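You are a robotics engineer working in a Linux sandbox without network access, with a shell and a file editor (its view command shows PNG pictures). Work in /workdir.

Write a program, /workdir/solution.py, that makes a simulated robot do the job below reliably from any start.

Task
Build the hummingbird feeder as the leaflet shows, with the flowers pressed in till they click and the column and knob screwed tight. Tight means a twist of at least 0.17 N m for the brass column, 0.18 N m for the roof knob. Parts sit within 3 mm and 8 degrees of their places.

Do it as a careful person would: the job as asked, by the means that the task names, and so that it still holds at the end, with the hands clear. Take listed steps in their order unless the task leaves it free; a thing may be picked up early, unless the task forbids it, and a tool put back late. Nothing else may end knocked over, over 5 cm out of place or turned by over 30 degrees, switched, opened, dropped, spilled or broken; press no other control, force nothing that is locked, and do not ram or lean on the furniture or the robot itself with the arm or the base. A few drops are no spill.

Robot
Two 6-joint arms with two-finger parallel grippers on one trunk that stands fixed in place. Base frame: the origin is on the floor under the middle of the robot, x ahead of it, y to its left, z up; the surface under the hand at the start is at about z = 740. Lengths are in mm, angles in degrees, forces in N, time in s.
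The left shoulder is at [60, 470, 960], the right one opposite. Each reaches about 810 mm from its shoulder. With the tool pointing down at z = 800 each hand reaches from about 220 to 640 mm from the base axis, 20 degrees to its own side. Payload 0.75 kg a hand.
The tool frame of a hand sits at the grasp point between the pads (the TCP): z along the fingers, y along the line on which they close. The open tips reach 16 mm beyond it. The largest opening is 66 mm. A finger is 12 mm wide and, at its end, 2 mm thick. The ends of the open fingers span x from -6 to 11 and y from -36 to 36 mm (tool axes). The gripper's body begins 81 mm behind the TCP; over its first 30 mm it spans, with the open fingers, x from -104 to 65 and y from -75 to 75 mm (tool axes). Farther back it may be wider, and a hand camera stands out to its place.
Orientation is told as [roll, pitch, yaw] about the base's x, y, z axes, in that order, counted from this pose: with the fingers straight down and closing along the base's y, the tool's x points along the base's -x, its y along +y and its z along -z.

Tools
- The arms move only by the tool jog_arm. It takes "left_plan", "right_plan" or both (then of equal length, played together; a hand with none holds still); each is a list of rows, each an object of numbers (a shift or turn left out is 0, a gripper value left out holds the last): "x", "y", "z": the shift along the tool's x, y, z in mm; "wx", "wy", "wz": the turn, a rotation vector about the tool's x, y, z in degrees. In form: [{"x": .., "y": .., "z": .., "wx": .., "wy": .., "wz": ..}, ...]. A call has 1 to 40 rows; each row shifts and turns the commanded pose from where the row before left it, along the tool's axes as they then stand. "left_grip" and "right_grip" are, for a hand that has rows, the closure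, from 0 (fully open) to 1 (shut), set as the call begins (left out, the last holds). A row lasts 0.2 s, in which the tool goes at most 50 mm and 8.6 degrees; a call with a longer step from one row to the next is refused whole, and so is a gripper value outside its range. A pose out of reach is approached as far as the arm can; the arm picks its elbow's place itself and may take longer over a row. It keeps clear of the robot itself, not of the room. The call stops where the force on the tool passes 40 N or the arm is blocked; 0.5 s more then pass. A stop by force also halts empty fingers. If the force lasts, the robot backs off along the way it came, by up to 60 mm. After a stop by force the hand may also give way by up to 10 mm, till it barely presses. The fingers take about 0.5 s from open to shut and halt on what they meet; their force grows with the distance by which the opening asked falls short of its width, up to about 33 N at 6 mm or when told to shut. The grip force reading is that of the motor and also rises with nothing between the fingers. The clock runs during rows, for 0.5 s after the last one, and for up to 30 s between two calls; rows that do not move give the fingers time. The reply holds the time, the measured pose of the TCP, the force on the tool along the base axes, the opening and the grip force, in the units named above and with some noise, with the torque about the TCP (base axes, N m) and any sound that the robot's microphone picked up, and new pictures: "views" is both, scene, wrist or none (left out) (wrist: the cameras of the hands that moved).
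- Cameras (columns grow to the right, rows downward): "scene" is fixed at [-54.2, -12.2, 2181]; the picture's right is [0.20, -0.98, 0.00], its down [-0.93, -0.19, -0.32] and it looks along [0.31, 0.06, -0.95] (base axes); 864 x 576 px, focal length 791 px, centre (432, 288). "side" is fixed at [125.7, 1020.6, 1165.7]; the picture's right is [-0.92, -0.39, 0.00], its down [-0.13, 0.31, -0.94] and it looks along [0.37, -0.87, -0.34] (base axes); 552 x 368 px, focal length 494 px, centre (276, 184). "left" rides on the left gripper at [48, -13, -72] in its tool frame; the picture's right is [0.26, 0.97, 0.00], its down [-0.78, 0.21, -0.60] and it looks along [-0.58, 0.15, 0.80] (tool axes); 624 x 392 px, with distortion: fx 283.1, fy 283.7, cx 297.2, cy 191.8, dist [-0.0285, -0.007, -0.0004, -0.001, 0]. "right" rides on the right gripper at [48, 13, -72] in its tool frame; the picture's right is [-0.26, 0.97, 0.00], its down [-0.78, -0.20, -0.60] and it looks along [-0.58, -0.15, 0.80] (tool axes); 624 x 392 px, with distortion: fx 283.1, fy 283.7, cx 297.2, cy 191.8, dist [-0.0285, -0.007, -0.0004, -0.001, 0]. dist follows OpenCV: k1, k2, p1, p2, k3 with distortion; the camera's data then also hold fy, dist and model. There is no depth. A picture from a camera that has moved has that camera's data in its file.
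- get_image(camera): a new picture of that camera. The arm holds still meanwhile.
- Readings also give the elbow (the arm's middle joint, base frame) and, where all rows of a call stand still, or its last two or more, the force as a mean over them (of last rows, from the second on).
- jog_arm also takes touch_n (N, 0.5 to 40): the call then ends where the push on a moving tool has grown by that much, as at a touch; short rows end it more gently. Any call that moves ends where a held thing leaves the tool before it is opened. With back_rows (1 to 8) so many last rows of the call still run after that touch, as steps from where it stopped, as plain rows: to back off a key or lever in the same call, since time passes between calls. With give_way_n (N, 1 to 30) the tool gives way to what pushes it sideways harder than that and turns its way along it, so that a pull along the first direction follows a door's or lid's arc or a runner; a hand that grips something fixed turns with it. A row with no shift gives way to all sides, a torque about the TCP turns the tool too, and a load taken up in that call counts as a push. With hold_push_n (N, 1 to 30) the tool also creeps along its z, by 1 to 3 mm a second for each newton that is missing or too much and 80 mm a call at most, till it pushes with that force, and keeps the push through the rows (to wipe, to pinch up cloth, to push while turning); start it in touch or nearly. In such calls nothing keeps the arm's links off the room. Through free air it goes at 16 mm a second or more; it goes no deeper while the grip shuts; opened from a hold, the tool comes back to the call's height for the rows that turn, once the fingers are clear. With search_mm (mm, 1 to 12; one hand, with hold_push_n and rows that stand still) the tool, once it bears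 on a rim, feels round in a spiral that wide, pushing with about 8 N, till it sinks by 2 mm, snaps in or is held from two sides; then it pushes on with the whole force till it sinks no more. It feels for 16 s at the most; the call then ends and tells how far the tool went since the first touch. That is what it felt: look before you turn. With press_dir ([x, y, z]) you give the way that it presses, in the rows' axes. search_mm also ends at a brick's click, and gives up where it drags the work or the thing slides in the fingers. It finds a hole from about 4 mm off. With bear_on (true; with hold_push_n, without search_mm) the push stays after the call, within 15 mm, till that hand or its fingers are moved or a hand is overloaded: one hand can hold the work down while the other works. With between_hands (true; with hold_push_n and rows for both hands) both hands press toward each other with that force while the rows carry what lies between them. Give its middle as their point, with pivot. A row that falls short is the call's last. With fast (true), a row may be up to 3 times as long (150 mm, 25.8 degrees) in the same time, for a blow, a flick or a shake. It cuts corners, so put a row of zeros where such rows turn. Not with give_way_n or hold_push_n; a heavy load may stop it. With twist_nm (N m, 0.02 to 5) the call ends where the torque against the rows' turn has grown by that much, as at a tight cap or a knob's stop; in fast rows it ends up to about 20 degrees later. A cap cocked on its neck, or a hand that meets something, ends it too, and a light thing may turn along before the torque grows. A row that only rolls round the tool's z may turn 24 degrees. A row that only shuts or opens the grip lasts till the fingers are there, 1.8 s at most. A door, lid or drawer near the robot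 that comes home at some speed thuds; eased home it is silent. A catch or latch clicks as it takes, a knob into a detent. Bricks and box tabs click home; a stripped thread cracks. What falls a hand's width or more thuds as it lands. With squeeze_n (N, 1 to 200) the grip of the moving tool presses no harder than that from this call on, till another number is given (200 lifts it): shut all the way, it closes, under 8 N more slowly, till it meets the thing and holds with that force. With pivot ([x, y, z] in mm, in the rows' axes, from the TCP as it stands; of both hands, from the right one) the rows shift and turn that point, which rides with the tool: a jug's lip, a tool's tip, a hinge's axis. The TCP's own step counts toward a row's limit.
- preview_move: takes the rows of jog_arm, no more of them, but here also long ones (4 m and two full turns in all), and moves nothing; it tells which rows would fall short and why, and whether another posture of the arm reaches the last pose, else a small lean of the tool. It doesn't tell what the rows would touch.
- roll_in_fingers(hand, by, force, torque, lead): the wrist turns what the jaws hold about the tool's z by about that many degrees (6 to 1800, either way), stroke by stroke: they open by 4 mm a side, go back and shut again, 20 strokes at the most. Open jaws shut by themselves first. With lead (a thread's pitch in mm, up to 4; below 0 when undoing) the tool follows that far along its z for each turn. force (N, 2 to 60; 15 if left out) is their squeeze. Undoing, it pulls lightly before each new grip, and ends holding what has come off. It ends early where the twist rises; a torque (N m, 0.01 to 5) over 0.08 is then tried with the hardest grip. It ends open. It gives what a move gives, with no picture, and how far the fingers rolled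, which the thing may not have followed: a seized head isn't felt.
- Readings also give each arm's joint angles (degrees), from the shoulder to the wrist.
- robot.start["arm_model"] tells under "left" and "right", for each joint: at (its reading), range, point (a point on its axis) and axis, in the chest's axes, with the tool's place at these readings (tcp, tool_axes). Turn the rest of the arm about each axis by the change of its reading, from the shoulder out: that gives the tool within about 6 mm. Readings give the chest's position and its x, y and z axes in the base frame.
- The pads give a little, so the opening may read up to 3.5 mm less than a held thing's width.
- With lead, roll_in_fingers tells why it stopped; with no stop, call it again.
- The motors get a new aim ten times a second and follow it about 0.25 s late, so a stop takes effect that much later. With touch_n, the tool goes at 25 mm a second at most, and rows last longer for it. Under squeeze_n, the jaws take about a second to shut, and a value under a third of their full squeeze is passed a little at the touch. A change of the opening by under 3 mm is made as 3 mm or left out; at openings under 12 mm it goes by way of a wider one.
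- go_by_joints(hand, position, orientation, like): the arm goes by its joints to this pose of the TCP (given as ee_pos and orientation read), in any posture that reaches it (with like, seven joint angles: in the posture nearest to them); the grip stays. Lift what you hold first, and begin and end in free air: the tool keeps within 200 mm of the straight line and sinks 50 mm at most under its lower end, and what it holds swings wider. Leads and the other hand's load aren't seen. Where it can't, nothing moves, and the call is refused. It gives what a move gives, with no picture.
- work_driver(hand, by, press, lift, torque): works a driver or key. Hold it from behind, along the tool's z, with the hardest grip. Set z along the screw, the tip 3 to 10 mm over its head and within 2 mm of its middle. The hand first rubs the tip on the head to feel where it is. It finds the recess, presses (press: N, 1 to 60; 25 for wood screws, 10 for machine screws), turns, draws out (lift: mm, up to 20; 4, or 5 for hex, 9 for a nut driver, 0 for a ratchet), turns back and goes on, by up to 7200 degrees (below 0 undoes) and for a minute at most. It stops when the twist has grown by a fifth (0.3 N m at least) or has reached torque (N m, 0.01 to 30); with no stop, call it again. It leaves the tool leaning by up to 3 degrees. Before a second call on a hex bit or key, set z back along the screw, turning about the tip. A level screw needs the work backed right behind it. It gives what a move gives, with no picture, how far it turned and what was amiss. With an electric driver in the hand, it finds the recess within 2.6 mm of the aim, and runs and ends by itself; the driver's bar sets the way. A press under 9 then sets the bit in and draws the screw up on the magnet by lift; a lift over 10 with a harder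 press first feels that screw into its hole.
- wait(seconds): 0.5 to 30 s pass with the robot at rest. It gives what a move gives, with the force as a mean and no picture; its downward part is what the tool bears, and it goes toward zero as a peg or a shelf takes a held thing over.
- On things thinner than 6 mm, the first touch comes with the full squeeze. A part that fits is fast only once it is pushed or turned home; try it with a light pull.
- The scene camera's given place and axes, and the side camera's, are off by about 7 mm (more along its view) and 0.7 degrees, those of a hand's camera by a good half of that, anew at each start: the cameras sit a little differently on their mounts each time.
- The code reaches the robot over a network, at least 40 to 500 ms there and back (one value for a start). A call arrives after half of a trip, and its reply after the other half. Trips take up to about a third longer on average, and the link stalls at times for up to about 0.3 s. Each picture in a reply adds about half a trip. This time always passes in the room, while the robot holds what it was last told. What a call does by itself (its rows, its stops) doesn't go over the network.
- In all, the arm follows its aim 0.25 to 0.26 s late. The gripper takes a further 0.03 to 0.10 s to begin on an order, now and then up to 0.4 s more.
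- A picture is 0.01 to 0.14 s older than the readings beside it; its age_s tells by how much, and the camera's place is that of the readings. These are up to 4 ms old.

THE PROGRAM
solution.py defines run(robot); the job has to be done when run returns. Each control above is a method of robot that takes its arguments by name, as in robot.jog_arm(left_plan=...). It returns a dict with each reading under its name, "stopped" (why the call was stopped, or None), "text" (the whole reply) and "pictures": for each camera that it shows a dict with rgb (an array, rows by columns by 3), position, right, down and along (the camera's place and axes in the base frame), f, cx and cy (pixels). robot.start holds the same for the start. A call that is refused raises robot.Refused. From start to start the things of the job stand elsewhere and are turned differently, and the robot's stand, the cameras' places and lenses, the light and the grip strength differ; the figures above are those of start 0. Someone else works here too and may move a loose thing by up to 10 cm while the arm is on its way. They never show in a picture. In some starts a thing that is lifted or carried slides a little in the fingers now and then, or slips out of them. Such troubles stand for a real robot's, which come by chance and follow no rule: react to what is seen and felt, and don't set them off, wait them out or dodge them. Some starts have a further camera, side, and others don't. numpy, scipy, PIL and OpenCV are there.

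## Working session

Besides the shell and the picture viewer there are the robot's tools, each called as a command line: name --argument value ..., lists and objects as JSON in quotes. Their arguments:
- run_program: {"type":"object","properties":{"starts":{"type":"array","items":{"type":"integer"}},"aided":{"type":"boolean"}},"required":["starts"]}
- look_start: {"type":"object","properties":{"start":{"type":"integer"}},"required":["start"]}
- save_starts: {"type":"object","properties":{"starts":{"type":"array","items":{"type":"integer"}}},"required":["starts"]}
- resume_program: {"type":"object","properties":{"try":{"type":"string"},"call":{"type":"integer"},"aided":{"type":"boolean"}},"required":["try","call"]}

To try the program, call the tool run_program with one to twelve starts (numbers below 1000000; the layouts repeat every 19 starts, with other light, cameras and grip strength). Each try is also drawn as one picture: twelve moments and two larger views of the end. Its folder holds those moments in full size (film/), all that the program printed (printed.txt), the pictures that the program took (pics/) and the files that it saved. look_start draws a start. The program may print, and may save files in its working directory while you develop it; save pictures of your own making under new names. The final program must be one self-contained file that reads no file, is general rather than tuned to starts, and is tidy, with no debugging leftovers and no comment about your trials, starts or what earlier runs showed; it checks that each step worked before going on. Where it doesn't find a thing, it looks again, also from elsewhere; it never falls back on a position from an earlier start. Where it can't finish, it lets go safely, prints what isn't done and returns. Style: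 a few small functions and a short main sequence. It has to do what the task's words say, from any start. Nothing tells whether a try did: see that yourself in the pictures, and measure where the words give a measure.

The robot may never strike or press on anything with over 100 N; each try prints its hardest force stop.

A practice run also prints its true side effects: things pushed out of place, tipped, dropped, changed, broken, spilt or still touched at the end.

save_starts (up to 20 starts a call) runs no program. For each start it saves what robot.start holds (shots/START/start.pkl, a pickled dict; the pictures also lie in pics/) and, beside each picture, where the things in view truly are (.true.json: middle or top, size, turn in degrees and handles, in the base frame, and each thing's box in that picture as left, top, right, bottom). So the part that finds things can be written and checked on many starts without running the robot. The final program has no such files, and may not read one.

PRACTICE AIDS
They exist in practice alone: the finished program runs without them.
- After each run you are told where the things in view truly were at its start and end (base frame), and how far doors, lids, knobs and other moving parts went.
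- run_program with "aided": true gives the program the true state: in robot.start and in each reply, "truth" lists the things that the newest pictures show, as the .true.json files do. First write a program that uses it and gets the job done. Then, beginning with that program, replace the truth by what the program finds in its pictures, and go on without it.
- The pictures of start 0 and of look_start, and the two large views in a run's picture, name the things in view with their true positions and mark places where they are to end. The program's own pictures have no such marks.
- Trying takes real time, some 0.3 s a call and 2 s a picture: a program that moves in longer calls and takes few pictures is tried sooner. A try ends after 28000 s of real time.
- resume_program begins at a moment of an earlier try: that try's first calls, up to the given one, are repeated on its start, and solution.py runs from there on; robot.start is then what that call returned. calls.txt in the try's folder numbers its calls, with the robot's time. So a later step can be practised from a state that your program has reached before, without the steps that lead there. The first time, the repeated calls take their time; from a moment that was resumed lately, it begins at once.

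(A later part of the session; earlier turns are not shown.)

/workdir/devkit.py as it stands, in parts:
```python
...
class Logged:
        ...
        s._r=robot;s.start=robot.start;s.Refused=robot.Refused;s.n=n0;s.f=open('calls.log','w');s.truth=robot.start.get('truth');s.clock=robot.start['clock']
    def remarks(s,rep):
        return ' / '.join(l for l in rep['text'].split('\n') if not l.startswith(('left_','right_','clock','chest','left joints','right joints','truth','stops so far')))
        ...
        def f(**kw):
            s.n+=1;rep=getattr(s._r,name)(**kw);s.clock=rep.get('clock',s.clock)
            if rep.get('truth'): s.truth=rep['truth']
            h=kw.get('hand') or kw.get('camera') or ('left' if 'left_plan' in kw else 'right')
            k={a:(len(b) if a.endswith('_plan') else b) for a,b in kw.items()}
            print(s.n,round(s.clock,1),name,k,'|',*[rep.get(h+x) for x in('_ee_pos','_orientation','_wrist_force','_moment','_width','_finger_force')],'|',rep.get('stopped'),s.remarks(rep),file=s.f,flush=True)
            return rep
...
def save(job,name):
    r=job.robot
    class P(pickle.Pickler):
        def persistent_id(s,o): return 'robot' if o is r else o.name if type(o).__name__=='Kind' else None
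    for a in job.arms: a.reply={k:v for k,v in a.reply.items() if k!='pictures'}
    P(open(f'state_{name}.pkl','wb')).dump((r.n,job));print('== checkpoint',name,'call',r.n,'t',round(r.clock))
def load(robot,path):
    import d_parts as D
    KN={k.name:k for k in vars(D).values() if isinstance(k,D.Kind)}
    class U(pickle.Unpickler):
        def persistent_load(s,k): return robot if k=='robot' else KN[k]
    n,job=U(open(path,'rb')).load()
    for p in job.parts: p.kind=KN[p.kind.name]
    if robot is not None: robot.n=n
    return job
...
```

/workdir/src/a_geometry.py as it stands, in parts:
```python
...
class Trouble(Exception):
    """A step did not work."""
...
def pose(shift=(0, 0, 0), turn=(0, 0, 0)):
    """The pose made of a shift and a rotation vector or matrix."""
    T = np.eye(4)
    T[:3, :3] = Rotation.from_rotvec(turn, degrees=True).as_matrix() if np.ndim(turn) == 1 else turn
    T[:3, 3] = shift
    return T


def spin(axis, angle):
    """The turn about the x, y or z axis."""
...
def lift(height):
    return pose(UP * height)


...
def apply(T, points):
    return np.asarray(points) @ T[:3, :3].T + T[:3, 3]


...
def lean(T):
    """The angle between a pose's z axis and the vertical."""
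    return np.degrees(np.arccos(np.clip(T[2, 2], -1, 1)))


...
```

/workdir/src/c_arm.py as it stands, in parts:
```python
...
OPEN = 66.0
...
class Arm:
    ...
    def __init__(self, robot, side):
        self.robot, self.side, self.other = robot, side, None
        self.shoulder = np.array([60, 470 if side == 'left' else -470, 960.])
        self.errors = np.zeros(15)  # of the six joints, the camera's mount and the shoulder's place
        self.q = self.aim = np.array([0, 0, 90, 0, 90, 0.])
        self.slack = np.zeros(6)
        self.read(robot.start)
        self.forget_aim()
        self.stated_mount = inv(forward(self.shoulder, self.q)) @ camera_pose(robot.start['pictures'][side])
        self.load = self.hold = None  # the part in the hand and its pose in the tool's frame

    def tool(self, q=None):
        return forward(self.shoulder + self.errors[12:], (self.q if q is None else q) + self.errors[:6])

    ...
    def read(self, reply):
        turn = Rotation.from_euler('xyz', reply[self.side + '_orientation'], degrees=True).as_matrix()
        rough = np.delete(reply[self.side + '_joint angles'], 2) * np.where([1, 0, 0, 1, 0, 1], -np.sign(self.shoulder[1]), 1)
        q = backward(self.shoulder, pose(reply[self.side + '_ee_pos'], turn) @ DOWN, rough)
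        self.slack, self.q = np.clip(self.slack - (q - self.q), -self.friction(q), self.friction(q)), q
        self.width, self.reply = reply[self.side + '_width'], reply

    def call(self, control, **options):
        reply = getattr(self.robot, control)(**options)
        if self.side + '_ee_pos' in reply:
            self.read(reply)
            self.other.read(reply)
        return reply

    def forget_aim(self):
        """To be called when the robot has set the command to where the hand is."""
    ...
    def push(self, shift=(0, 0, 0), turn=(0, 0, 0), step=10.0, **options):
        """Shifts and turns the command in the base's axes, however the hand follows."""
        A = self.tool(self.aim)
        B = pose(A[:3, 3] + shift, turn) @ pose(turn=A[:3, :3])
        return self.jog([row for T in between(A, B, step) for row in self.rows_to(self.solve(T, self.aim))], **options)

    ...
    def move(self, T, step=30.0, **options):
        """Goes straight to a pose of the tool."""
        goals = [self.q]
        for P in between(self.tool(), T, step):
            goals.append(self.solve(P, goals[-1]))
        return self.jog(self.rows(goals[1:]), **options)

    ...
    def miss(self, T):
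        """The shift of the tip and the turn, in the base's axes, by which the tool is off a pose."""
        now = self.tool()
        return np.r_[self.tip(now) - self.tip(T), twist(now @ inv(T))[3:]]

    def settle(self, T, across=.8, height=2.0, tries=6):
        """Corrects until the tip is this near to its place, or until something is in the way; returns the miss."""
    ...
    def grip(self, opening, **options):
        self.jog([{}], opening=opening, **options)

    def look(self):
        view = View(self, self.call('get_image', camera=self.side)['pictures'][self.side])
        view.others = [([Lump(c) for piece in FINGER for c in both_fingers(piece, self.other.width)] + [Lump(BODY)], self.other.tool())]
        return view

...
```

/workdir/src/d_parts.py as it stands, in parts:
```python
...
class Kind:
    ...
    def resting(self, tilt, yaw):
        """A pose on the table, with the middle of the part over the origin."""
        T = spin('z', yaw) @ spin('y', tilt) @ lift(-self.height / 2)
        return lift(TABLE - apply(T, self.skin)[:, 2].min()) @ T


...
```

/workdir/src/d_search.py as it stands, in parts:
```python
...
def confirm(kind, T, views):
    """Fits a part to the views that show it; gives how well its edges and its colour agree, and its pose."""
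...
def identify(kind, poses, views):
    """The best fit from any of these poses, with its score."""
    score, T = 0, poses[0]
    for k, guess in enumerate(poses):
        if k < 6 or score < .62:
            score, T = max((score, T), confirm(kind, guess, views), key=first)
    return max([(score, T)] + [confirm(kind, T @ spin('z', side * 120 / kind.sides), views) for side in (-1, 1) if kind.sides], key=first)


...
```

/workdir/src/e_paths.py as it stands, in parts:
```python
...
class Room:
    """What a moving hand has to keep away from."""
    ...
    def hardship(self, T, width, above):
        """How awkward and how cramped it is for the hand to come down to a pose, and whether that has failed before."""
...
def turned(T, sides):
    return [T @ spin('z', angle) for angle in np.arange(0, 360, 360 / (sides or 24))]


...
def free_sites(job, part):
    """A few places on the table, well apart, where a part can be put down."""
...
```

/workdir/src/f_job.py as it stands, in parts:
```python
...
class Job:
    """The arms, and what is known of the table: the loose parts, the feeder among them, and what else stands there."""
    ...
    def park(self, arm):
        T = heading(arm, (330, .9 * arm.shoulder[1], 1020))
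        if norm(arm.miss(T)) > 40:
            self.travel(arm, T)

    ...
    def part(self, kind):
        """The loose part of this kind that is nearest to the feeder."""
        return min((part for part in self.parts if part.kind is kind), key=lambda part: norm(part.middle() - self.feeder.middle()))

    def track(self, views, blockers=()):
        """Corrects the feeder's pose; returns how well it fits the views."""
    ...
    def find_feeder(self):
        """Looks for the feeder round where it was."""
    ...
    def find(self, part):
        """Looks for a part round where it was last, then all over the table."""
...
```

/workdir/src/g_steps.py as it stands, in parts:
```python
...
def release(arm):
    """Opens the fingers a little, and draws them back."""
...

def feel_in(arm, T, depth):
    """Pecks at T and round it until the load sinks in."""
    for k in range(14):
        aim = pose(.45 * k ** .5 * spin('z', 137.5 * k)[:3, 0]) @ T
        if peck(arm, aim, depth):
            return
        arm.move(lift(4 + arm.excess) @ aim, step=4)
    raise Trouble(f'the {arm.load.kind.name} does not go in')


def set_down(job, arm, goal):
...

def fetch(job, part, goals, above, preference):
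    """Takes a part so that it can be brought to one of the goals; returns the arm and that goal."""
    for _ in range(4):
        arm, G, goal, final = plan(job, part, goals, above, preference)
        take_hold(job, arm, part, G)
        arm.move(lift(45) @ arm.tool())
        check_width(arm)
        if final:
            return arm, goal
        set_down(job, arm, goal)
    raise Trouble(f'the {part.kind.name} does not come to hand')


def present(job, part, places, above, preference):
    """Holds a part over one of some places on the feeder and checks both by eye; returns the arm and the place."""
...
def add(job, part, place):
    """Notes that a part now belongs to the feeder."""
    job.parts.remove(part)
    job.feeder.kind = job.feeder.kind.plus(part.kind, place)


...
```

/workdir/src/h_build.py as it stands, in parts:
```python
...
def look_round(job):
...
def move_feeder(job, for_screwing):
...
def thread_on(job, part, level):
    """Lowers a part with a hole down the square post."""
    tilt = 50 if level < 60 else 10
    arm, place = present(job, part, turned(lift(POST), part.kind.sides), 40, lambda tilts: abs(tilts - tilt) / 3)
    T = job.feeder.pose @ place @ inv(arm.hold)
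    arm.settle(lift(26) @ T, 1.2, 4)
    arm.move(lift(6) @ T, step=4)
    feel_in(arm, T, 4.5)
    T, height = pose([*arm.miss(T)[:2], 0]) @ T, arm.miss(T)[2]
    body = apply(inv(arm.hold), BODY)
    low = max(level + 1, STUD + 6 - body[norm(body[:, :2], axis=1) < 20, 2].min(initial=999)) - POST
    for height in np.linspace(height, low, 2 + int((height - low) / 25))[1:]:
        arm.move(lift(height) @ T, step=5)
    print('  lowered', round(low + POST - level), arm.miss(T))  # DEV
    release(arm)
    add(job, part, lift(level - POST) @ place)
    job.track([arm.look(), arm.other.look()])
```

View /workdir/start0/pics/000_scene.png

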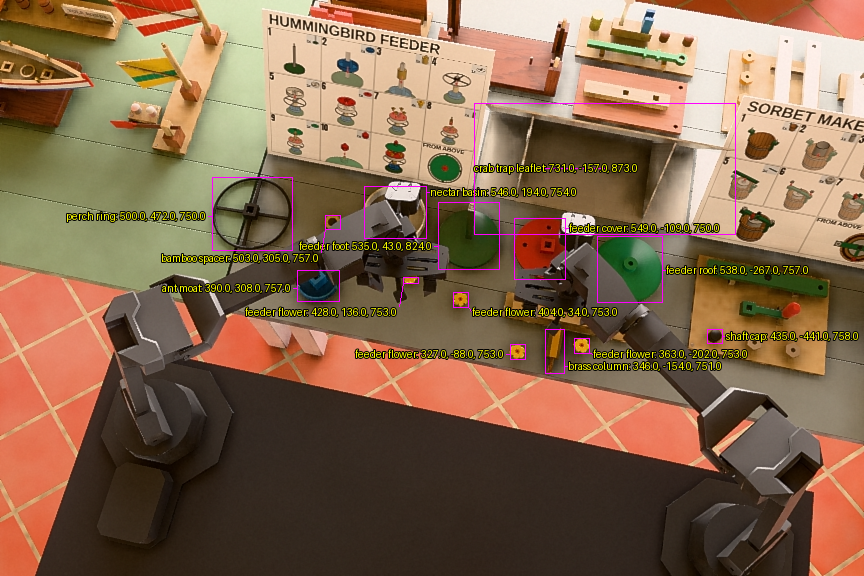

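```bash
cd /workdir; grep -h -m2 "snap" runs/02*/calls.log | cut -c1-400 | head -3
python3 - <<'E'
import re
s=open('devkit.py').read()
s=s.replace("o.name if type(o).__name__=='Kind' else None","o.name if type(o).__name__=='Kind' and o.name!='feeder' else None")
s=s.replace("    for p in job.parts: p.kind=KN[p.kind.name]\n","")
s=s.replace("    P(open(f'state_{name}.pkl','wb'))","    if name!='survey': job.views=None\n    P(open(f'state_{name}.pkl','wb'))")
open('devkit.py','w').write(s)

s=open('src/c_arm.py').read()
s=s.replace("""            self.other.read(reply)
        return reply
""","""            self.other.read(reply)
        self.clicks += 'snap' in reply['text'] or 'click' in reply['text']
        return reply
""")
s=s.replace("""        self.load = self.hold = None  # the part in the hand and its pose in the tool's frame
""","""        self.load = self.hold = None  # the part in the hand and its pose in the tool's frame
        self.clicks = 0
""")
open('src/c_arm.py','w').write(s)

s=open('src/g_steps.py').read()
s=s.replace("""def feel_in(arm, T, depth):
    \"\"\"Pecks at T and round it until the load sinks in.\"\"\"
""","""def feel_in(arm, T, depth):
    \"\"\"Pecks at T and round it until the load sinks in.\"\"\"
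    arm.settle(lift(18) @ T, 1.2, 4)
    arm.move(lift(6) @ T, step=4)
""")
open('src/g_steps.py','w').write(s)

s=open('src/h_build.py').read()
s=s.replace("""    arm.settle(lift(26) @ T, 1.2, 4)
    arm.move(lift(6) @ T, step=4)
    feel_in(arm, T, 4.5)
""","""    feel_in(arm, lift(STUD - POST) @ T, -99) if 0 else None  # DEV
    arm.settle(lift(26) @ T, 1.2, 4)
    feel_in(arm, T, 4.5)
""").replace("    feel_in(arm, lift(STUD - POST) @ T, -99) if 0 else None  # DEV\n","")
s+='''

def press_in(job, part, port):
    """Presses a flower into a port of the cover until it clicks."""
    arm, place = present(job, part, turned(pose([*port, 139]), 0), 25, lambda tilts: abs(tilts) / 3)
    T, clicks = job.feeder.pose @ place @ inv(arm.hold), arm.clicks
    feel_in(arm, T, 4.5)
    start = arm.tool(arm.aim)[2, 3] - arm.tool()[2, 3]
    for _ in range(12):
        if arm.clicks > clicks:
            break
        arm.push(-4 * UP, step=2)
        print('   press', arm.miss(T)[:3], arm.reply[arm.side + '_wrist_force'])  # DEV
    else:
        raise Trouble('the flower does not click')
    arm.push(max(0, start - arm.tool(arm.aim)[2, 3] + arm.tool()[2, 3]) * UP, step=3)
    release(arm)
    add(job, part, lift(-12) @ place)
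    job.track([arm.look(), arm.other.look()])


def back_off(job):
    """Takes both hands out of the way, and puts down what they hold."""
    for arm in job.arms:
        if arm.load and (arm.load is job.feeder or arm.width < arm.load.kind.width - 6):
            arm.load = None
        if not arm.load:
            arm.grip(min(OPEN, arm.width + 10))
        arm.move(lift(np.clip(TABLE + 290 - arm.tool()[2, 3], 0, 60)) @ arm.tool(), step=10)
    for arm in job.arms:
        if arm.load:
            job.park(arm.other)
            put_aside(job, arm)
'''
open('src/h_build.py','w').write(s)

s=open('src/g_steps.py').read()
s=s.replace('''def fetch(job''','''def put_aside(job, arm):
    """Puts the load down on a free place."""
    kind, room = arm.load.kind, Room(job, arm)
    goals = [site @ kind.resting(tilt, yaw) @ spin('z', side) for site in free_sites(job, arm.load) for tilt in {0, kind.lying}
             for yaw in range(0, 360, 15) for side in (range(0, 360, 30) if tilt else [0])]
    set_down(job, arm, min(goals, key=lambda goal: room.hardship(goal @ inv(arm.hold), kind.width + 9, 35)))


def fetch(job''')
open('src/g_steps.py','w').write(s)
E
cat > exp.py <<'E'
from devkit import *
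from h_build import *
import traceback
def tr(R,name): return [(t['centre'],t['yaw'],t['tilt']) for t in R.truth if name in t['name']]
def tryit(job,part,f):
    for k in range(3):
        try: return f()
        except Trouble as t:
            print('TROUBLE',t,'call',job.robot.n)
            back_off(job)
            job.find_feeder() if 'feeder' in str(t) or 'foot' in str(t) or part is job.feeder else job.find(part)
    raise Trouble('gave up')
E
cat > solution.py <<'E'
import sys
sys.path.insert(0,'/workdir')
from exp import *
def run(robot):
    R=Logged(robot);job=Job(R);look_round(job);save(job,'survey')
    tryit(job,job.feeder,lambda:move_feeder(job,False));save(job,'s1')
    for kind,level in((MOAT,18),(SPACER,52),(PERCH,86),(BASIN,106),(COVER,134)):
        p=job.part(kind);tryit(job,p,lambda:thread_on(job,p,level));save(job,kind.name[:4].strip())
    for k,port in enumerate(PORTS):
        p=job.part(FLOWER);tryit(job,p,lambda:press_in(job,p,port));save(job,f'f{k}')
    tryit(job,job.feeder,lambda:move_feeder(job,True));save(job,'s2')
E
python3 -c "import exp"
```

```text
282 547.8 jog_arm {'left_plan': 2} | [489.3, 47.2, 895.7] [6.7, -11.0, -62.5] [-7.6, 6.3, 26.6] [0.25, 0.44, 0.01] 26.9 32.9 | None heard: snap
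```

run_program --starts '[0]' --aided true

```text
start 0: the program crashed; ended at 1120 s after 587 calls; force stops 0; side effects: none; picture: runs/026_start0/film.png
truly, at the start (base frame, mm): feeder foot middle [535.0, 43.0, 824.0], turned -90.0 degrees; ant moat middle [390.0, 308.0, 757.0], turned -125.0 degrees; bamboo spacer middle [503.0, 305.0, 757.0], turned 70.0 degrees; perch ring middle [500.0, 472.0, 750.0], turned 92.0 degrees; nectar basin middle [546.0, 194.0, 754.0], turned -86.0 degrees; feeder cover middle [549.0, -109.0, 750.0], turned -86.0 degrees; feeder roof middle [538.0, -267.0, 757.0], turned -90.0 degrees; feeder flower middle [363.0, -202.0, 753.0], turned 90.0 degrees; feeder flower middle [428.0, 136.0, 753.0], turned 38.0 degrees; feeder flower middle [327.0, -88.0, 753.0], turned -63.0 degrees; feeder flower middle [404.0, 34.0, 753.0], turned -102.0 degrees; brass column middle [346.0, -154.0, 751.0], turned -180.0 degrees; roof knob middle [436.0, -325.0, 763.0], turned 165.0 degrees; shaft cap middle [435.0, -441.0, 758.0], turned -90.0 degrees; crab trap leaflet middle [731.0, -157.0, 873.0], turned 90.0 degrees
truly, at the end (base frame, mm): feeder foot middle [520.0, 38.0, 824.0], turned -132.0 degrees; ant moat middle [519.0, 38.0, 775.0], turned -135.0 degrees; bamboo spacer middle [520.0, 40.0, 809.0], turned 7.0 degrees; perch ring middle [520.0, 39.0, 836.0], turned -44.0 degrees; nectar basin middle [520.0, 39.0, 860.0], turned -45.0 degrees; feeder cover middle [520.0, 39.0, 884.0], turned -136.0 degrees; feeder roof middle [538.0, -267.0, 757.0], turned -90.0 degrees; feeder flower middle [347.0, -54.0, 749.0], turned -156.0 degrees; feeder flower middle [490.0, 70.0, 880.0], turned -12.0 degrees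; feeder flower middle [489.0, 9.0, 880.0], turned -29.0 degrees; feeder flower middle [550.0, 69.0, 880.0], turned -178.0 degrees; brass column middle [346.0, -154.0, 751.0], turned -180.0 degrees; roof knob middle [436.0, -325.0, 763.0], turned 165.0 degrees; shaft cap middle [435.0, -441.0, 758.0], turned -90.0 degrees; steel thumb nut middle [435.0, -511.0, 757.0], turned -90.0 degrees; little crank middle [500.0, -529.0, 781.0], turned -90.0 degrees
5, 23.2]
   press [ 4.54 -3.8  -9.23] [-6.1, 4.9, 22.9]
   press [  4.54  -5.67 -10.25] [-5.8, 3.6, 24.0]
  track [-1.54 -1.24] -1.5 0.55
== checkpoint f2 call 484 t 882
  plan flower right tilt 40 final cost 23 here 6 [ 49.  25. 138.  32. -29. -10.] [ 41.  48.  52.  19.  42. -28.]
  seen [-0.37  1.1  -0.25 -0.05  0.61  0.49] 0.55 0.48
  gripped 26.7 [ 0.02 -0.06 -1.05] [ 0.64  0.1  -0.35]
  hold [ 0.18 -0.37 -0.29 -0.83 -0.73  0.03] 0.47 26.7
  hold [ 0.05 -0.25  0.56  6.43 12.22  0.09] 0.49 26.7
  track [0.07 0.46] -0.7 0.47
  observed [ 0.57 -0.09 -0.05] 0.45
   peck [-1.1  0.6 -7.3] [-1.2, 1.2, 3.4]
   press [-0.48  1.43 -7.57] [0.4, 1.0, 5.7]
   press [ 0.2   1.88 -7.98] [0.9, 0.4, 6.1]
   press [ 1.23  2.71 -8.36] [-0.8, 0.9, 8.1]
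   press [ 1.67  2.96 -8.68] [1.5, 1.7, 8.1]
   press [ 2.2   3.11 -9.55] [-3.5, -2.2, 11.1]
   press [  3.26   4.22 -10.02] [-3.8, -2.5, 13.2]
   press [  3.99   4.81 -10.31] [-6.8, -3.0, 15.4]
   press [  4.52   5.35 -10.27] [-7.5, -5.7, 17.3]
   press [  5.26   6.47 -10.24] [-8.1, -6.2, 18.0]
   press [  5.86   7.33 -10.37] [-6.5, -5.9, 19.2]
   press [  6.51   8.22 -10.43] [-5.0, -3.3, 19.9]
   press [  6.86   8.74 -10.32] [-9.4, -7.2, 22.3]
TROUBLE the flower does not click call 523
  hold [-1.59  0.88 -0.03  1.5   2.63  0.  ] 0.55 26.7
   peck [-0.8 -0.4 -1.6] -3.0 -3.1 [-3.3, -5.8, 11.1]
  found flower [351.55 -53.94 742.77] 64 0.51
  plan flower right tilt 40 final cost 21 here 4 [45. 39. 97. 35. 36. 96.] [ 41.  48.  52.  19.  41. -27.]
  seen [ 0.34 -0.73  0.24 -1.51 -0.44  0.69] 0.34 0.45
TROUBLE the flower is not where it was call 551
  found flower [349.37 -54.35 742.34] 63 0.49
  plan flower right tilt 40 final cost 21 here 4 [45. 39. 95. 33. 37. 95.] [ 41.  48.  52.  19.  41. -27.]
  seen [ 0.84 -1.06  0.69 -4.43 -1.6   2.49] 0.37 0.48
  gripped 0.0 [ 0.45 -0.27  0.2 ] [ 0.76 -1.05  0.59]
TROUBLE the flower is not in the fingers call 573
  found flower [355.97 -67.03 742.73] 66 0.63
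Traceback (most recent call last):
  File "solution.py", line 10, in run
    p=job.part(FLOWER);tryit(job,p,lambda:press_in(job,p,port));save(job,f'f{k}')
                       ~~~~~^^^^^^^^^^^^^^^^^^^^^^^^^^^^^^^^^^^
  File "/workdir/exp.py", line 12, in tryit
    raise Trouble('gave up')
a_geometry.Trouble: gave up
```

```bash
cd /workdir; cut -c1-170 runs/026_start0/printed.txt | grep -v drag | head -130
```

```text
calibration 3445 1316 664 0.144
== checkpoint survey call 38 t 116
  site [537.88  36.29] -> [516.7  32. ] [633. 679.] 181.0 198.0
  plan foot left tilt 40 final cost 12 here 2 [-53.  50.  55.  45.  56. -66.] [-45.  38.  77.   5.  27.   4.]
  track [-0.36 -1.29] 2.6 0.68
  gripped 12.0 [-0.17  0.75 -3.1 ] [-0.14  0.44 -2.94]
  track [0.03 3.4 ] 0.2 0.62
== checkpoint s1 call 63 t 185
  plan ant moat left tilt 45 final cost 3 here 2 [-23.  24. 145.  24. -32.  -3.] [-45.  34.  78.   4.  25.   5.]
  seen [ 0.88  0.37 -0.12 -0.28 -0.04  2.5 ] 0.52 0.28
  gripped 25.1 [ 0.44 -0.21  0.68] [0.39 0.35 0.68]
  hold [ 0.24  0.56  0.28  0.12 -0.2  -0.02] 0.51 25.1
  track [-0.1   0.58] -0.7 0.66
  observed [ 0.13  0.12 -0.41] 0.58
   peck [-0.9 -0.1 -6.3] [-1.1, 0.7, 1.2]
  lowered 1 [   0.27    0.36 -132.02   -0.23    0.07   -0.05]
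  track [-0.13  0.36] -0.1 0.64
== checkpoint ant call 98 t 245
  plan spacer left tilt 50 final cost 1 here 1 [-33.  34. 122. -43. -30.  26.] [-40.  34.  81. -37.  26.  58.]
  seen [ 0.26 -0.73  0.41 -0.22  0.09 -0.07] 0.76 0.74
  gripped 26.7 [-0.32 -0.01 -1.17] [-0.05 -0.97 -0.75]
  hold [-0.91  0.08  0.35 -0.07 -0.34  0.  ] 0.7 26.7
  track [-0.06 -0.14] 0.6 0.62
  observed [-0.27 -0.   -0.31] 0.64
   peck [ 0.3  0.1 -7.1] [1.2, -1.0, 2.5]
  lowered 1 [  0.4    0.06 -98.13   0.04  -0.06  -0.11]
  track [ 0.3  -0.25] 0.3 0.58
== checkpoint spac call 129 t 300
  plan perch ring left tilt 30 final cost 13 here 6 [ -15.   42.   92.   41.   62. -124.] [-45.  42.  60.   6.  51.   3.]
  seen [0.82 0.71 0.47 0.75 0.04 0.13] 0.66 0.56
  gripped 25.1 [ 0.17  0.07 -0.44] [0.52 0.39 0.08]
  hold [ 0.    0.52  0.16  0.09 -0.08 -0.09] 0.39 25.1
  hold [ 0.08  7.01 -1.36  0.8  -0.37  0.19] 0.49 25.1
  track [1.55 0.35] 1.2 0.68
  observed [-0.51 -0.14  0.96] 0.5
   peck [ 1.8 -0.7  0.8] 0.9 [-1.0, 0.4, 11.9]
   peck [ 1.4 -1.1  1. ] 1.0 [0.5, 0.3, 11.6]
   peck [ 1.6 -1.4  0.1] -8.1 [6.4, -4.7, 3.5]
  lowered 1 [  0.86  -0.15 -65.81  -0.27  -0.23   0.34]
  track [-1.87  0.48] 2.4 0.65
== checkpoint perc call 174 t 377
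  plan basin left tilt 30 final cost 10 here 3 [-23.  50.  74. -30.  50.  90.] [-46.  41.  59.   9.  52.  -2.]
  seen [-0.87  0.81  1.18 -0.16  0.39 -0.67] 0.79 0.64
  gripped 25.5 [-0.51 -0.23  0.89] [-0.44 -0.24  1.1 ]
  hold [ 0.2  -1.04  0.28  0.04  0.03  0.3 ] 0.65 25.5
  track [0.29 3.  ] 0.8 0.6
  observed [0.61 0.08 0.15] 0.55
   peck [ 1.8 -1.2  1.9] 1.9 [3.6, -3.4, 8.6]
   peck [ 2.  -1.5  2.1] 2.1 [0.4, -2.3, 11.8]
   peck [ 2.5 -1.6  2. ] 2.0 [-1.0, 0.5, 13.8]
   peck [ 2.9 -3.   1.7] 1.7 [-0.1, -1.2, 14.3]
   peck [ 2.4 -1.5  2. ] 1.8 [0.6, -0.2, 13.7]
   peck [-0.1  0.3  1.9] 2.0 [-3.4, 2.5, 11.9]
   peck [ 2.  -2.5  1.7] 2.1 [-1.4, -1.0, 13.2]
   peck [ 3.3 -1.1  1.8] 2.0 [0.1, 0.6, 15.7]
   peck [ 1.8 -2.8  1.7] 1.8 [-1.1, -2.5, 15.8]
   peck [ 2.1 -0.9  1.9] 1.8 [-0.7, -1.0, 15.4]
   peck [ 2.7 -1.6  1.9] 2.0 [1.7, -2.4, 13.7]
   peck [ 1.1 -2.8  1.9] 2.0 [-0.9, -2.6, 14.0]
   peck [ 3.2 -0.5  1.8] 1.8 [0.9, -1.5, 15.0]
   peck [ 1.2 -1.8  1.8] 1.9 [-2.0, -1.6, 16.2]
TROUBLE the basin does not go in call 260
  hold [-0.5   0.22  0.34  0.81  0.03 -0.05] 0.65 25.5
   peck [ 1.9 -1.4  2.3] 2.2 [-8.7, 3.6, 20.5]
  found basin [521.18 260.79 742.05] 0 0.83
  plan basin left tilt 30 final cost 9 here 2 [-19.  36. 102. -41.  27.  83.] [-46.  41.  60.  10.  51.  -3.]
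  seen [ 0.51  0.02  0.49 -0.01  0.05 -0.47] 0.83 0.66
  gripped 25.3 [-0.45  0.07 -0.11] [-0.4  -0.38 -0.11]
  jog: left stopped in row 2 (left hand): the held thing left the tool; the commanded pose is now the measured one
TROUBLE the left hand was stopped: stopped in row 2 (left hand): the held thing left the tool; the commanded pose is now the measured one call 289
  found basin [520.91 262.38 741.74] 0 0.81
  plan basin left tilt 30 final cost 9 here 2 [-19.  36. 102. -41.  28.  84.] [-46.  41.  60.  10.  51.  -3.]
  seen [ 0.26  0.5   0.29  0.05 -0.3   0.93] 0.82 0.7
  gripped 25.5 [-0.23  0.04  0.62] [-0.46  0.78  0.69]
  hold [ 0.28 -0.05  0.32  0.07 -0.08 -0.28] 0.66 25.5
  track [-0.37 -1.37] -0.8 0.59
  observed [ 0.49 -0.02  0.4 ] 0.58
   peck [-0.2 -1.3 -4.2] -8.7 [0.9, -0.9, 2.3]
  lowered 1 [  0.03  -0.07 -44.12  -0.07  -0.14  -0.03]
  track [-0.53 -2.22] -1.0 0.65
== checkpoint basi call 327 t 628
  plan cover right tilt 40 final cost 16 here 4 [ 25.  58.  62.  47.  53. -93.] [48. 46. 54.  0. 38.  2.]
  seen [-0.41 -0.25  0.26 -0.09 -0.31 -0.09] 0.84 0.62
  gripped 25.5 [-0.6   0.02 -0.21] [-0.7  -0.06  0.01]
  hold [ 0.1   0.79  0.89  2.11 -0.09  0.07] 0.46 25.5
  hold [ 0.1   0.79  0.89  2.11 -0.09  0.07] 0.46 25.5
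  track [ 1.15 -0.59] 1.2 0.66
  observed [ 0.07  0.84 -0.67] 0.63
   peck [1.1 2.5 1.8] 0.6 0.7 [-7.1, -6.7, 8.6]
   peck [ 0.5  2.  -0.1] 0.2 [-8.0, -9.9, 11.1]
   peck [-0.4  1.3 -3.3] -6.9 [-3.5, -4.8, 4.1]
  lowered 1 [  0.74   0.61 -17.93   0.15  -0.04  -0.13]
  track [0.06 0.72] -0.6 0.7
== checkpoint cove call 369 t 700
  plan flower left tilt 30 final cost 18 here 4 [ -65.   54.   66.   46.   63. -102.] [-38.  43.  58.  -5.  53.  27.]
  seen [-0.84 -0.7  -0.38 -0.    0.39 -3.19] 0.57 0.42
  gripped 26.7 [ 0.74  0.2  -1.21] [ 0.81  0.55 -1.28]
  hold [-1.49  0.97  0.69  0.82  1.5  -0.01] 0.53 26.7
  track [-0.33  0.34] -0.3 0.7
  observed [ 0.07 -0.03 -0.52] 0.59
   peck [-1.2 -0.1 -8.6] [-1.9, 1.7, 1.9]
   press [ 0.34 -0.68 -8.9 ] [-0.3, 0.8, 4.1]
   press [  1.59  -1.5  -10.07] [3.4, -2.4, 9.5]
   press [  2.12  -1.92 -10.12] [1.3, -0.5, 10.3]
   press [  2.71  -2.58 -11.  ] [1.2, -0.5, 14.6]
   press [  2.74  -2.79 -10.86] [-0.6, 1.3, 14.3]
   press [  3.54  -3.51 -10.37] [-2.5, 1.5, 15.7]
   press [  3.97  -4.17 -10.84] [-2.7, 2.1, 19.9]
  track [-0.04 -0.28] 2.9 0.64
== checkpoint f0 call 403 t 759
  plan flower left tilt 20 final cost 7 here 0 [-48.  36. 100.  30.  27. -41.] [-43.  40.  60.  -3.  64.  33.]
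  seen [ 0.11 -0.27  0.   -0.06  0.2   0.  ] 0.59 0.51
  gripped 26.9 [-0.3  -0.06 -0.82] [-0.63 -0.1  -0.72]
  hold [-0.34  0.14  0.7  -0.08  0.03  0.16] 0.48 26.9
  hold [-0.34  0.14  0.7  -0.08  0.03  0.16] 0.48 26.9
  track [0.3  0.56] -0.1 0.64
  observed [-0.05 -0.    0.11] 0.53
   peck [ 0.1 -0.2 -2.6] -8.5 [1.5, -0.5, 2.9]
   press [  1.06  -0.61 -10.33] [2.1, -2.3, 11.7]
   press [  1.33  -0.73 -10.6 ] [0.6, -0.6, 12.3]
   press [  1.33  -0.72 -10.9 ] [-0.5, 0.5, 14.9]
   press [  1.88  -0.83 -11.08] [-2.8, 4.5, 17.1]
   press [  2.03  -0.8  -11.19] [-3.6, 5.8, 20.0]
   press [  2.87  -0.65 -11.62] [-8.7, 9.0, 23.1]
  track [ 0.17 -0.23] -2.8 0.63
== checkpoint f1 call 443 t 820
  plan flower left tilt 30 final cost 14 here 0 [-66.  51.  72.   6.  29.   3.] [-53.  44.  55.  22.  56. -29.]
  seen [-0.11 -0.17 -0.49 -0.42  0.08  2.7 ] 0.63 0.59
  gripped 26.7 [-0.21  1.04 -0.62] [-0.84  0.88 -0.53]
  hold [ 0.12  1.38  1.43 -0.38 -0.16 -0.14] 0.51 26.7
```

View /workdir/runs/026_start0/film.png

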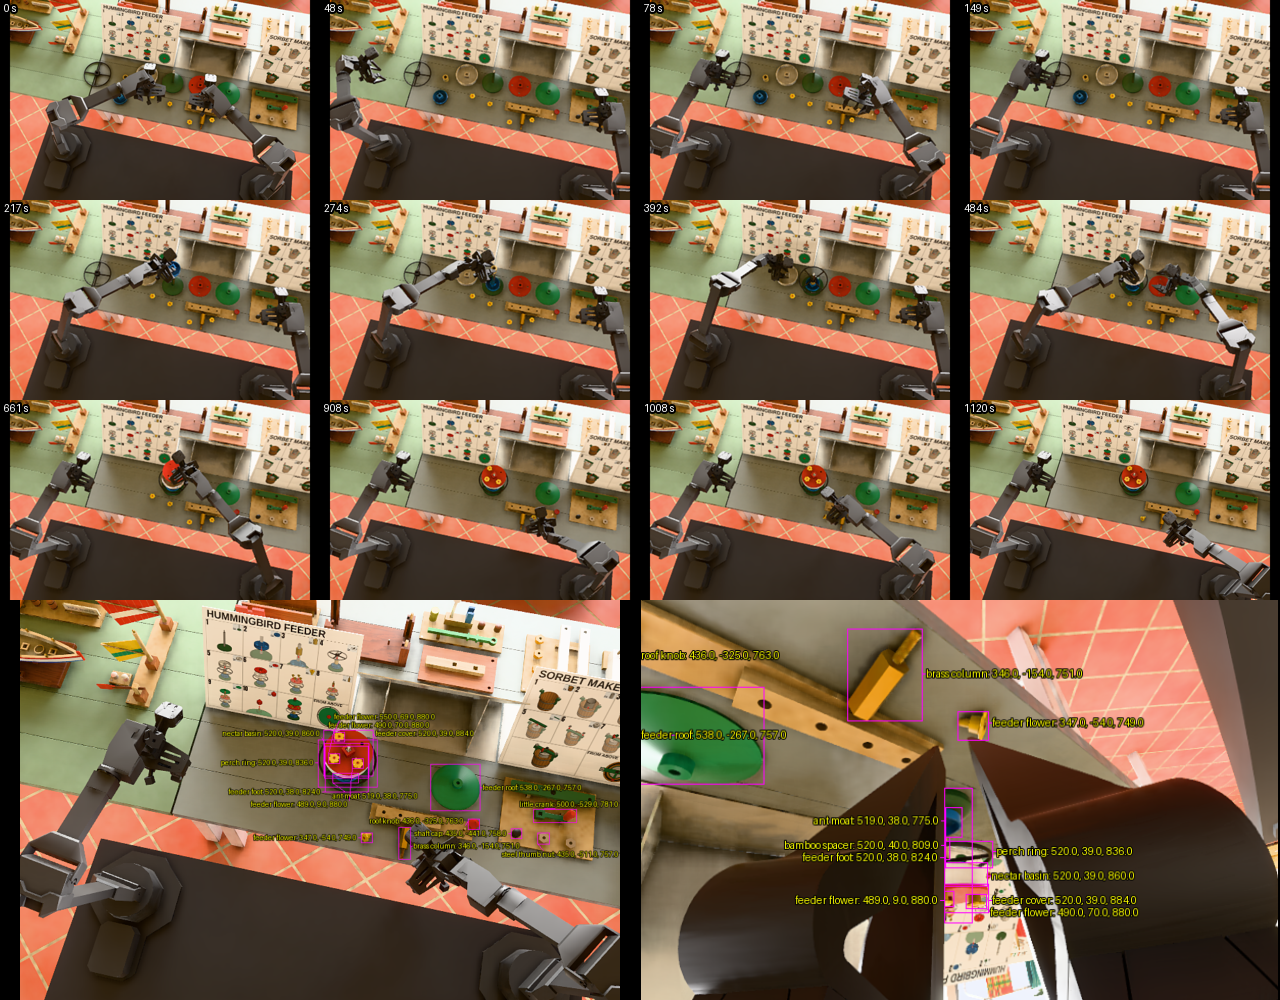

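```bash
cd /workdir; awk '$1>=556 && $1<=574' runs/026_start0/calls.log | cut -c1-210; ls runs/026_start0/pics | tail -14; python3 - <<'E'
import glob,cv2,numpy as np
fs=[f for f in sorted(glob.glob('runs/026_start0/pics/*right.png'))][-6:]
print(fs)
ims=[cv2.imread(f) for f in fs]
cv2.imwrite('v/a.png',np.vstack([np.hstack(ims[:3]),np.hstack(ims[3:])]))
E
```

```text
556 1038.7 jog_arm {'right_plan': 16} | [335.2, -415.2, 1020.7] [0.9, -1.7, 7.9] [3.2, 1.2, 1.1] [0.06, -0.09, -0.04] 65.8 0.1 | None 
557 1043.4 jog_arm {'left_plan': 19} | [312.9, 32.1, 934.1] [7.9, -7.5, -67.1] [-2.7, 5.0, -0.9] [-0.05, 0.06, 0.0] 65.9 0.0 | None 
558 1043.4 get_image {'camera': 'left'} | None None None None None None | None taken
559 1047.7 jog_arm {'left_plan': 13} | [282.8, 64.4, 894.9] [7.4, -22.0, -70.5] [1.4, -5.1, -0.3] [0.14, 0.07, -0.02] 65.9 0.1 | None 
560 1047.7 get_image {'camera': 'left'} | None None None None None None | None taken
561 1053.3 jog_arm {'left_plan': 20} | [328.7, 436.0, 1017.3] [5.5, 1.8, -14.7] [3.3, -0.6, 0.8] [0.04, -0.15, -0.04] 65.9 0.0 | None 
562 1057.8 jog_arm {'right_plan': 17} | [317.9, -107.9, 955.4] [-0.3, -1.9, 52.1] [-3.0, -3.9, -0.8] [0.02, -0.03, 0.01] 65.8 0.0 | None 
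563 1057.8 get_image {'camera': 'right'} | None None None None None None | None taken
564 1062.7 jog_arm {'right_plan': 17} | [303.4, -191.9, 907.0] [-0.1, -26.2, 66.8] [4.7, 2.6, -0.4] [-0.09, 0.17, 0.01] 65.8 0.0 | None 
565 1062.7 get_image {'camera': 'right'} | None None None None None None | None taken
566 1076.9 jog_arm {'right_plan': 22, 'right_grip': 0.0} | [365.3, -97.5, 823.5] [1.3, 23.4, -74.8] [-3.8, -2.7, -0.5] [0.02, -0.14, -0.07] 65.8 0.2 | None 
567 1076.9 get_image {'camera': 'right'} | None None None None None None | None taken
568 1078.7 jog_arm {'right_plan': 2, 'right_grip': 0.43939393939393945} | [363.4, -82.4, 782.7] [0.9, 23.3, -69.8] [-5.2, -4.1, 1.8] [-0.06, 0.11, 0.07] 36.8 0.0 | None 
569 1080.4 jog_arm {'right_plan': 4} | [360.5, -73.6, 759.4] [1.0, 23.3, -69.7] [-2.7, -3.8, 1.8] [-0.06, 0.07, 0.09] 36.8 0.1 | None 
570 1081.5 jog_arm {'right_plan': 1} | [359.8, -72.3, 759.2] [1.0, 23.3, -69.8] [1.0, 0.4, -0.4] [0.05, -0.08, -0.04] 36.8 0.0 | None 
571 1082.5 jog_arm {'right_plan': 1} | [359.8, -73.3, 759.2] [0.8, 23.3, -70.0] [1.6, 2.5, -1.6] [0.07, -0.13, -0.05] 36.8 0.1 | None 
572 1083.6 jog_arm {'right_plan': 1} | [359.7, -74.5, 758.9] [0.6, 23.0, -70.0] [1.2, 0.9, 0.0] [0.05, -0.11, -0.06] 36.8 0.0 | None 
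573 1084.8 jog_arm {'right_plan': 1, 'right_grip': 1.0} | [360.0, -75.3, 759.3] [0.6, 23.0, -70.2] [3.8, 2.7, -2.6] [-0.01, -0.04, 0.04] 0.0 26.3 | None 
574 1085.9 jog_arm {'left_plan': 1, 'left_grip': 0.0} | [327.4, 436.5, 1017.7] [5.5, 1.8, -14.6] [1.0, -0.5, -1.0] [0.04, 0.0, -0.01] 65.9 0.1 | None 
613_right.json
613_right.png
616_right.json
616_right.png
618_right.json
618_right.png
631_left.json
631_left.png
633_left.json
633_left.png
636_right.json
636_right.png
639_right.json
639_right.png
['runs/026_start0/pics/601_right.png', 'runs/026_start0/pics/613_right.png', 'runs/026_start0/pics/616_right.png', 'runs/026_start0/pics/618_right.png', 'runs/026_start0/pics/636_right.png', 'runs/026_start0/pics/639_right.png']
```

View /workdir/v/a.png

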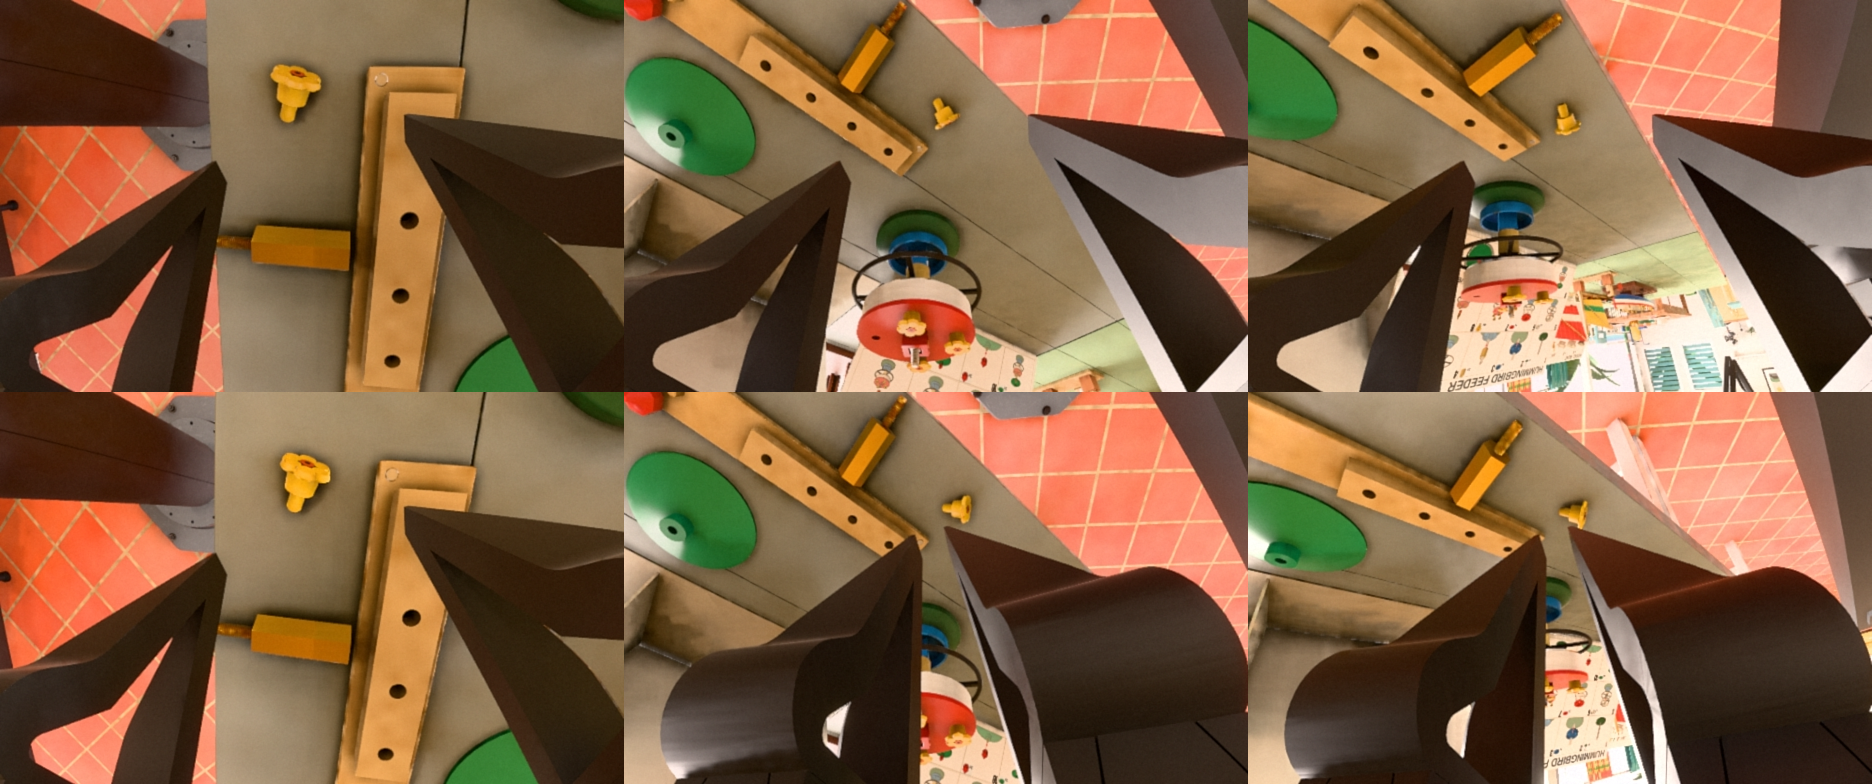

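```bash
cd /workdir; python3 - <<'E'
s=open('src/d_search.py').read()
s=s.replace("""    return max([(score, T)] + [confirm(kind, T @ spin('z', side * 120 / kind.sides), views) for side in (-1, 1) if kind.sides], key=first)
""","""    middle = pose(apply(T, UP * kind.height / 2))
    fits = [(score, T)] + [confirm(kind, middle @ spin('z', yaw) @ inv(middle) @ T, views) for yaw in (165, 195) if lean(T) > 25]
    fits += [confirm(kind, T @ spin('z', side * 120 / kind.sides), views) for score, T in fits for side in (-1, 1) if kind.sides]
    return max(fits, key=first)
""")
open('src/d_search.py','w').write(s)
s=open('src/c_arm.py').read()
s=s.replace("""        self.clicks += 'snap'""","""        self.robot.note(self, reply)  # DEV
        self.clicks += 'snap'""")
open('src/c_arm.py','w').write(s)
s=open('devkit.py').read()
s=s.replace("""    def remarks(s,rep):""","""    def note(s,arm,rep):
        if arm.side+'_moment' in rep:
            with open('trace.txt','a') as f: print(s.n,int(arm.side=='left'),*arm.q,*arm.aim,*rep[arm.side+'_wrist_force'],*rep[arm.side+'_moment'],file=f)
    def remarks(s,rep):""")
open('devkit.py','w').write(s)
s=open('src/h_build.py').read()
s=s.replace("""0, 60)) @ arm.tool(), step=10)
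""","""0, 60)) @ arm.tool(), step=10)
        if not arm.load:
            arm.grip(OPEN)
""")
open('src/h_build.py','w').write(s)
E
cat > solution.py <<'E'
import sys
sys.path.insert(0,'/workdir')
from exp import *
def run(robot):
    R=Logged(robot);job=load(R,'/workdir/runs/026_start0/state_f2.pkl')
    for a in job.arms: a.read(robot.start)
    tryit(job,job.feeder,lambda:move_feeder(job,True));save(job,'s2')
    print(job.feeder.pose[:3,3],tr(R,'foot'))
E
```

```text
(no output)
```

resume_program --try "026_start0" --call 484 --aided true

```text
start 0: the program crashed; ended at 1099 s after 96 calls; force stops 0; side effects: none; picture: runs/027_start0/film.png
truly, at the start (base frame, mm): feeder foot middle [535.0, 43.0, 824.0], turned -90.0 degrees; ant moat middle [390.0, 308.0, 757.0], turned -125.0 degrees; bamboo spacer middle [503.0, 305.0, 757.0], turned 70.0 degrees; perch ring middle [500.0, 472.0, 750.0], turned 92.0 degrees; nectar basin middle [546.0, 194.0, 754.0], turned -86.0 degrees; feeder cover middle [549.0, -109.0, 750.0], turned -86.0 degrees; feeder roof middle [538.0, -267.0, 757.0], turned -90.0 degrees; feeder flower middle [363.0, -202.0, 753.0], turned 90.0 degrees; feeder flower middle [428.0, 136.0, 753.0], turned 38.0 degrees; feeder flower middle [327.0, -88.0, 753.0], turned -63.0 degrees; feeder flower middle [404.0, 34.0, 753.0], turned -102.0 degrees; brass column middle [346.0, -154.0, 751.0], turned -180.0 degrees; roof knob middle [436.0, -325.0, 763.0], turned 165.0 degrees; shaft cap middle [435.0, -441.0, 758.0], turned -90.0 degrees; crab trap leaflet middle [731.0, -157.0, 873.0], turned 90.0 degrees
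truly, at the end (base frame, mm): feeder foot middle [460.0, 7.0, 828.0], turned -170.0 degrees; ant moat middle [458.0, 3.0, 779.0], turned -173.0 degrees; bamboo spacer middle [459.0, 6.0, 813.0], turned -26.0 degrees; perch ring middle [459.0, 8.0, 840.0], turned -80.0 degrees; nectar basin middle [460.0, 9.0, 864.0], turned -80.0 degrees; feeder cover middle [460.0, 11.0, 888.0], turned -170.0 degrees; feeder roof middle [538.0, -267.0, 757.0], turned -90.0 degrees; feeder flower middle [363.0, -202.0, 753.0], turned 90.0 degrees; feeder flower middle [453.0, 53.0, 882.0], turned -46.0 degrees; feeder flower middle [418.0, 4.0, 886.0], turned -65.0 degrees; feeder flower middle [503.0, 18.0, 883.0], turned 148.0 degrees; brass column middle [346.0, -154.0, 751.0], turned -180.0 degrees; roof knob middle [436.0, -325.0, 763.0], turned 165.0 degrees; shaft cap middle [435.0, -441.0, 758.0], turned -90.0 degrees; crab trap leaflet middle [731.0, -157.0, 873.0], turned 90.0 degrees; steel thumb nut middle [435.0, -511.0, 757.0], turned -90.0 degrees
2.9, -9.0, -3.9] 7.3
   drag [-101.    13.5   -9.8   -1.1    0.7    0.6] [11.7, -7.3, -2.9] 7.7
   drag [-75.1  12.1 -10.2  -1.    0.8   0.2] [11.0, -7.1, -1.4] 7.1
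   drag [-52.9   9.2  -9.5  -0.7   1.2   0. ] [9.8, -6.2, -0.9] 7.8
   drag [-26.6   4.3  -4.5  -0.8   1.1   0.2] [9.6, -6.2, -1.8] 8.5
   drag [-4.1 -0.6  0.5 -1.1  0.7 -0.6] [9.8, -6.9, -4.8] 8.1
   drag [-0.6 -0.4  1.2 -1.3  0.8 -0.1] [9.6, -6.8, -5.5] 8.3
  track [-2.95 -6.98] -1.1 0.18
TROUBLE the feeder is not where it was call 513
  found feeder [486.7  -11.31 740.5 ] 0.42
  track [-1.   -0.15] -0.6 0.43
  site [485.7  -11.46] -> [388.7  64. ] [522. 627.] 19.0 1120.0
  plan feeder right tilt 30 final cost 0 here 0 [ 51.  41.  61. -13.  49.  30.] [ 62.  40.  62. -11.  48.  24.]
  track [ 1.57 -0.24] 0.3 0.41
  gripped 7.3 [2.15 0.53 4.28] [2.22 1.03 3.17]
   drag [-89.9  82.5  -2.1   1.7  -2.   -0.2] [-1.5, -3.6, -3.2] 7.1
   drag [-73.   71.3  -0.8   2.5  -2.1  -0.7] [-1.5, -4.0, -3.3] 7.1
   drag [-64.4  69.9  -1.3   3.5  -2.2   0.6] [-4.4, -17.7, -0.9] 7.4
   drag [-52.6  50.6  -5.3   3.1  -1.6   0.6] [-3.2, -16.9, 0.2] 8.8
   drag [-37.7  33.1  -7.7   3.2  -1.3   0.6] [-1.8, -16.1, 0.5] 10.4
   drag [-13.7   8.8  -6.8   2.7  -1.5  -0. ] [-1.1, -13.8, 2.7] 12.3
   drag [-3.2  1.8 -5.1  2.6 -1.3 -0.1] [-0.1, -12.6, 1.2] 12.7
  jog: right stopped in row 4 (right hand): the held thing left the tool; the commanded pose is now the measured one
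TROUBLE the right hand was stopped: stopped in row 4 (right hand): the held thing left the tool; the commanded pose is now the measured one call 554
  found feeder [463.03  -0.24 740.58] 0.42
  track [-0.11  0.33] -0.2 0.42
  site [462.91   0.09] -> [380.7  64. ] [517. 623.] 17.0 980.0
  plan feeder left tilt 30 final cost 0 here 0 [-46.  41.  62. -12.  54.  40.] [-48.  21.  96. -16.  40.  45.]
  track [-2.2   3.36] 0.0 0.35
TROUBLE the feeder is not where it was call 569
  found feeder [462.93  -0.24 740.66] 0.43
  track [-0.21 -0.3 ] -0.2 0.44
Traceback (most recent call last):
  File "solution.py", line 7, in run
    tryit(job,job.feeder,lambda:move_feeder(job,True));save(job,'s2')
    ~~~~~^^^^^^^^^^^^^^^^^^^^^^^^^^^^^^^^^^^^^^^^^^^^^
  File "/workdir/exp.py", line 12, in tryit
    raise Trouble('gave up')
a_geometry.Trouble: gave up
```

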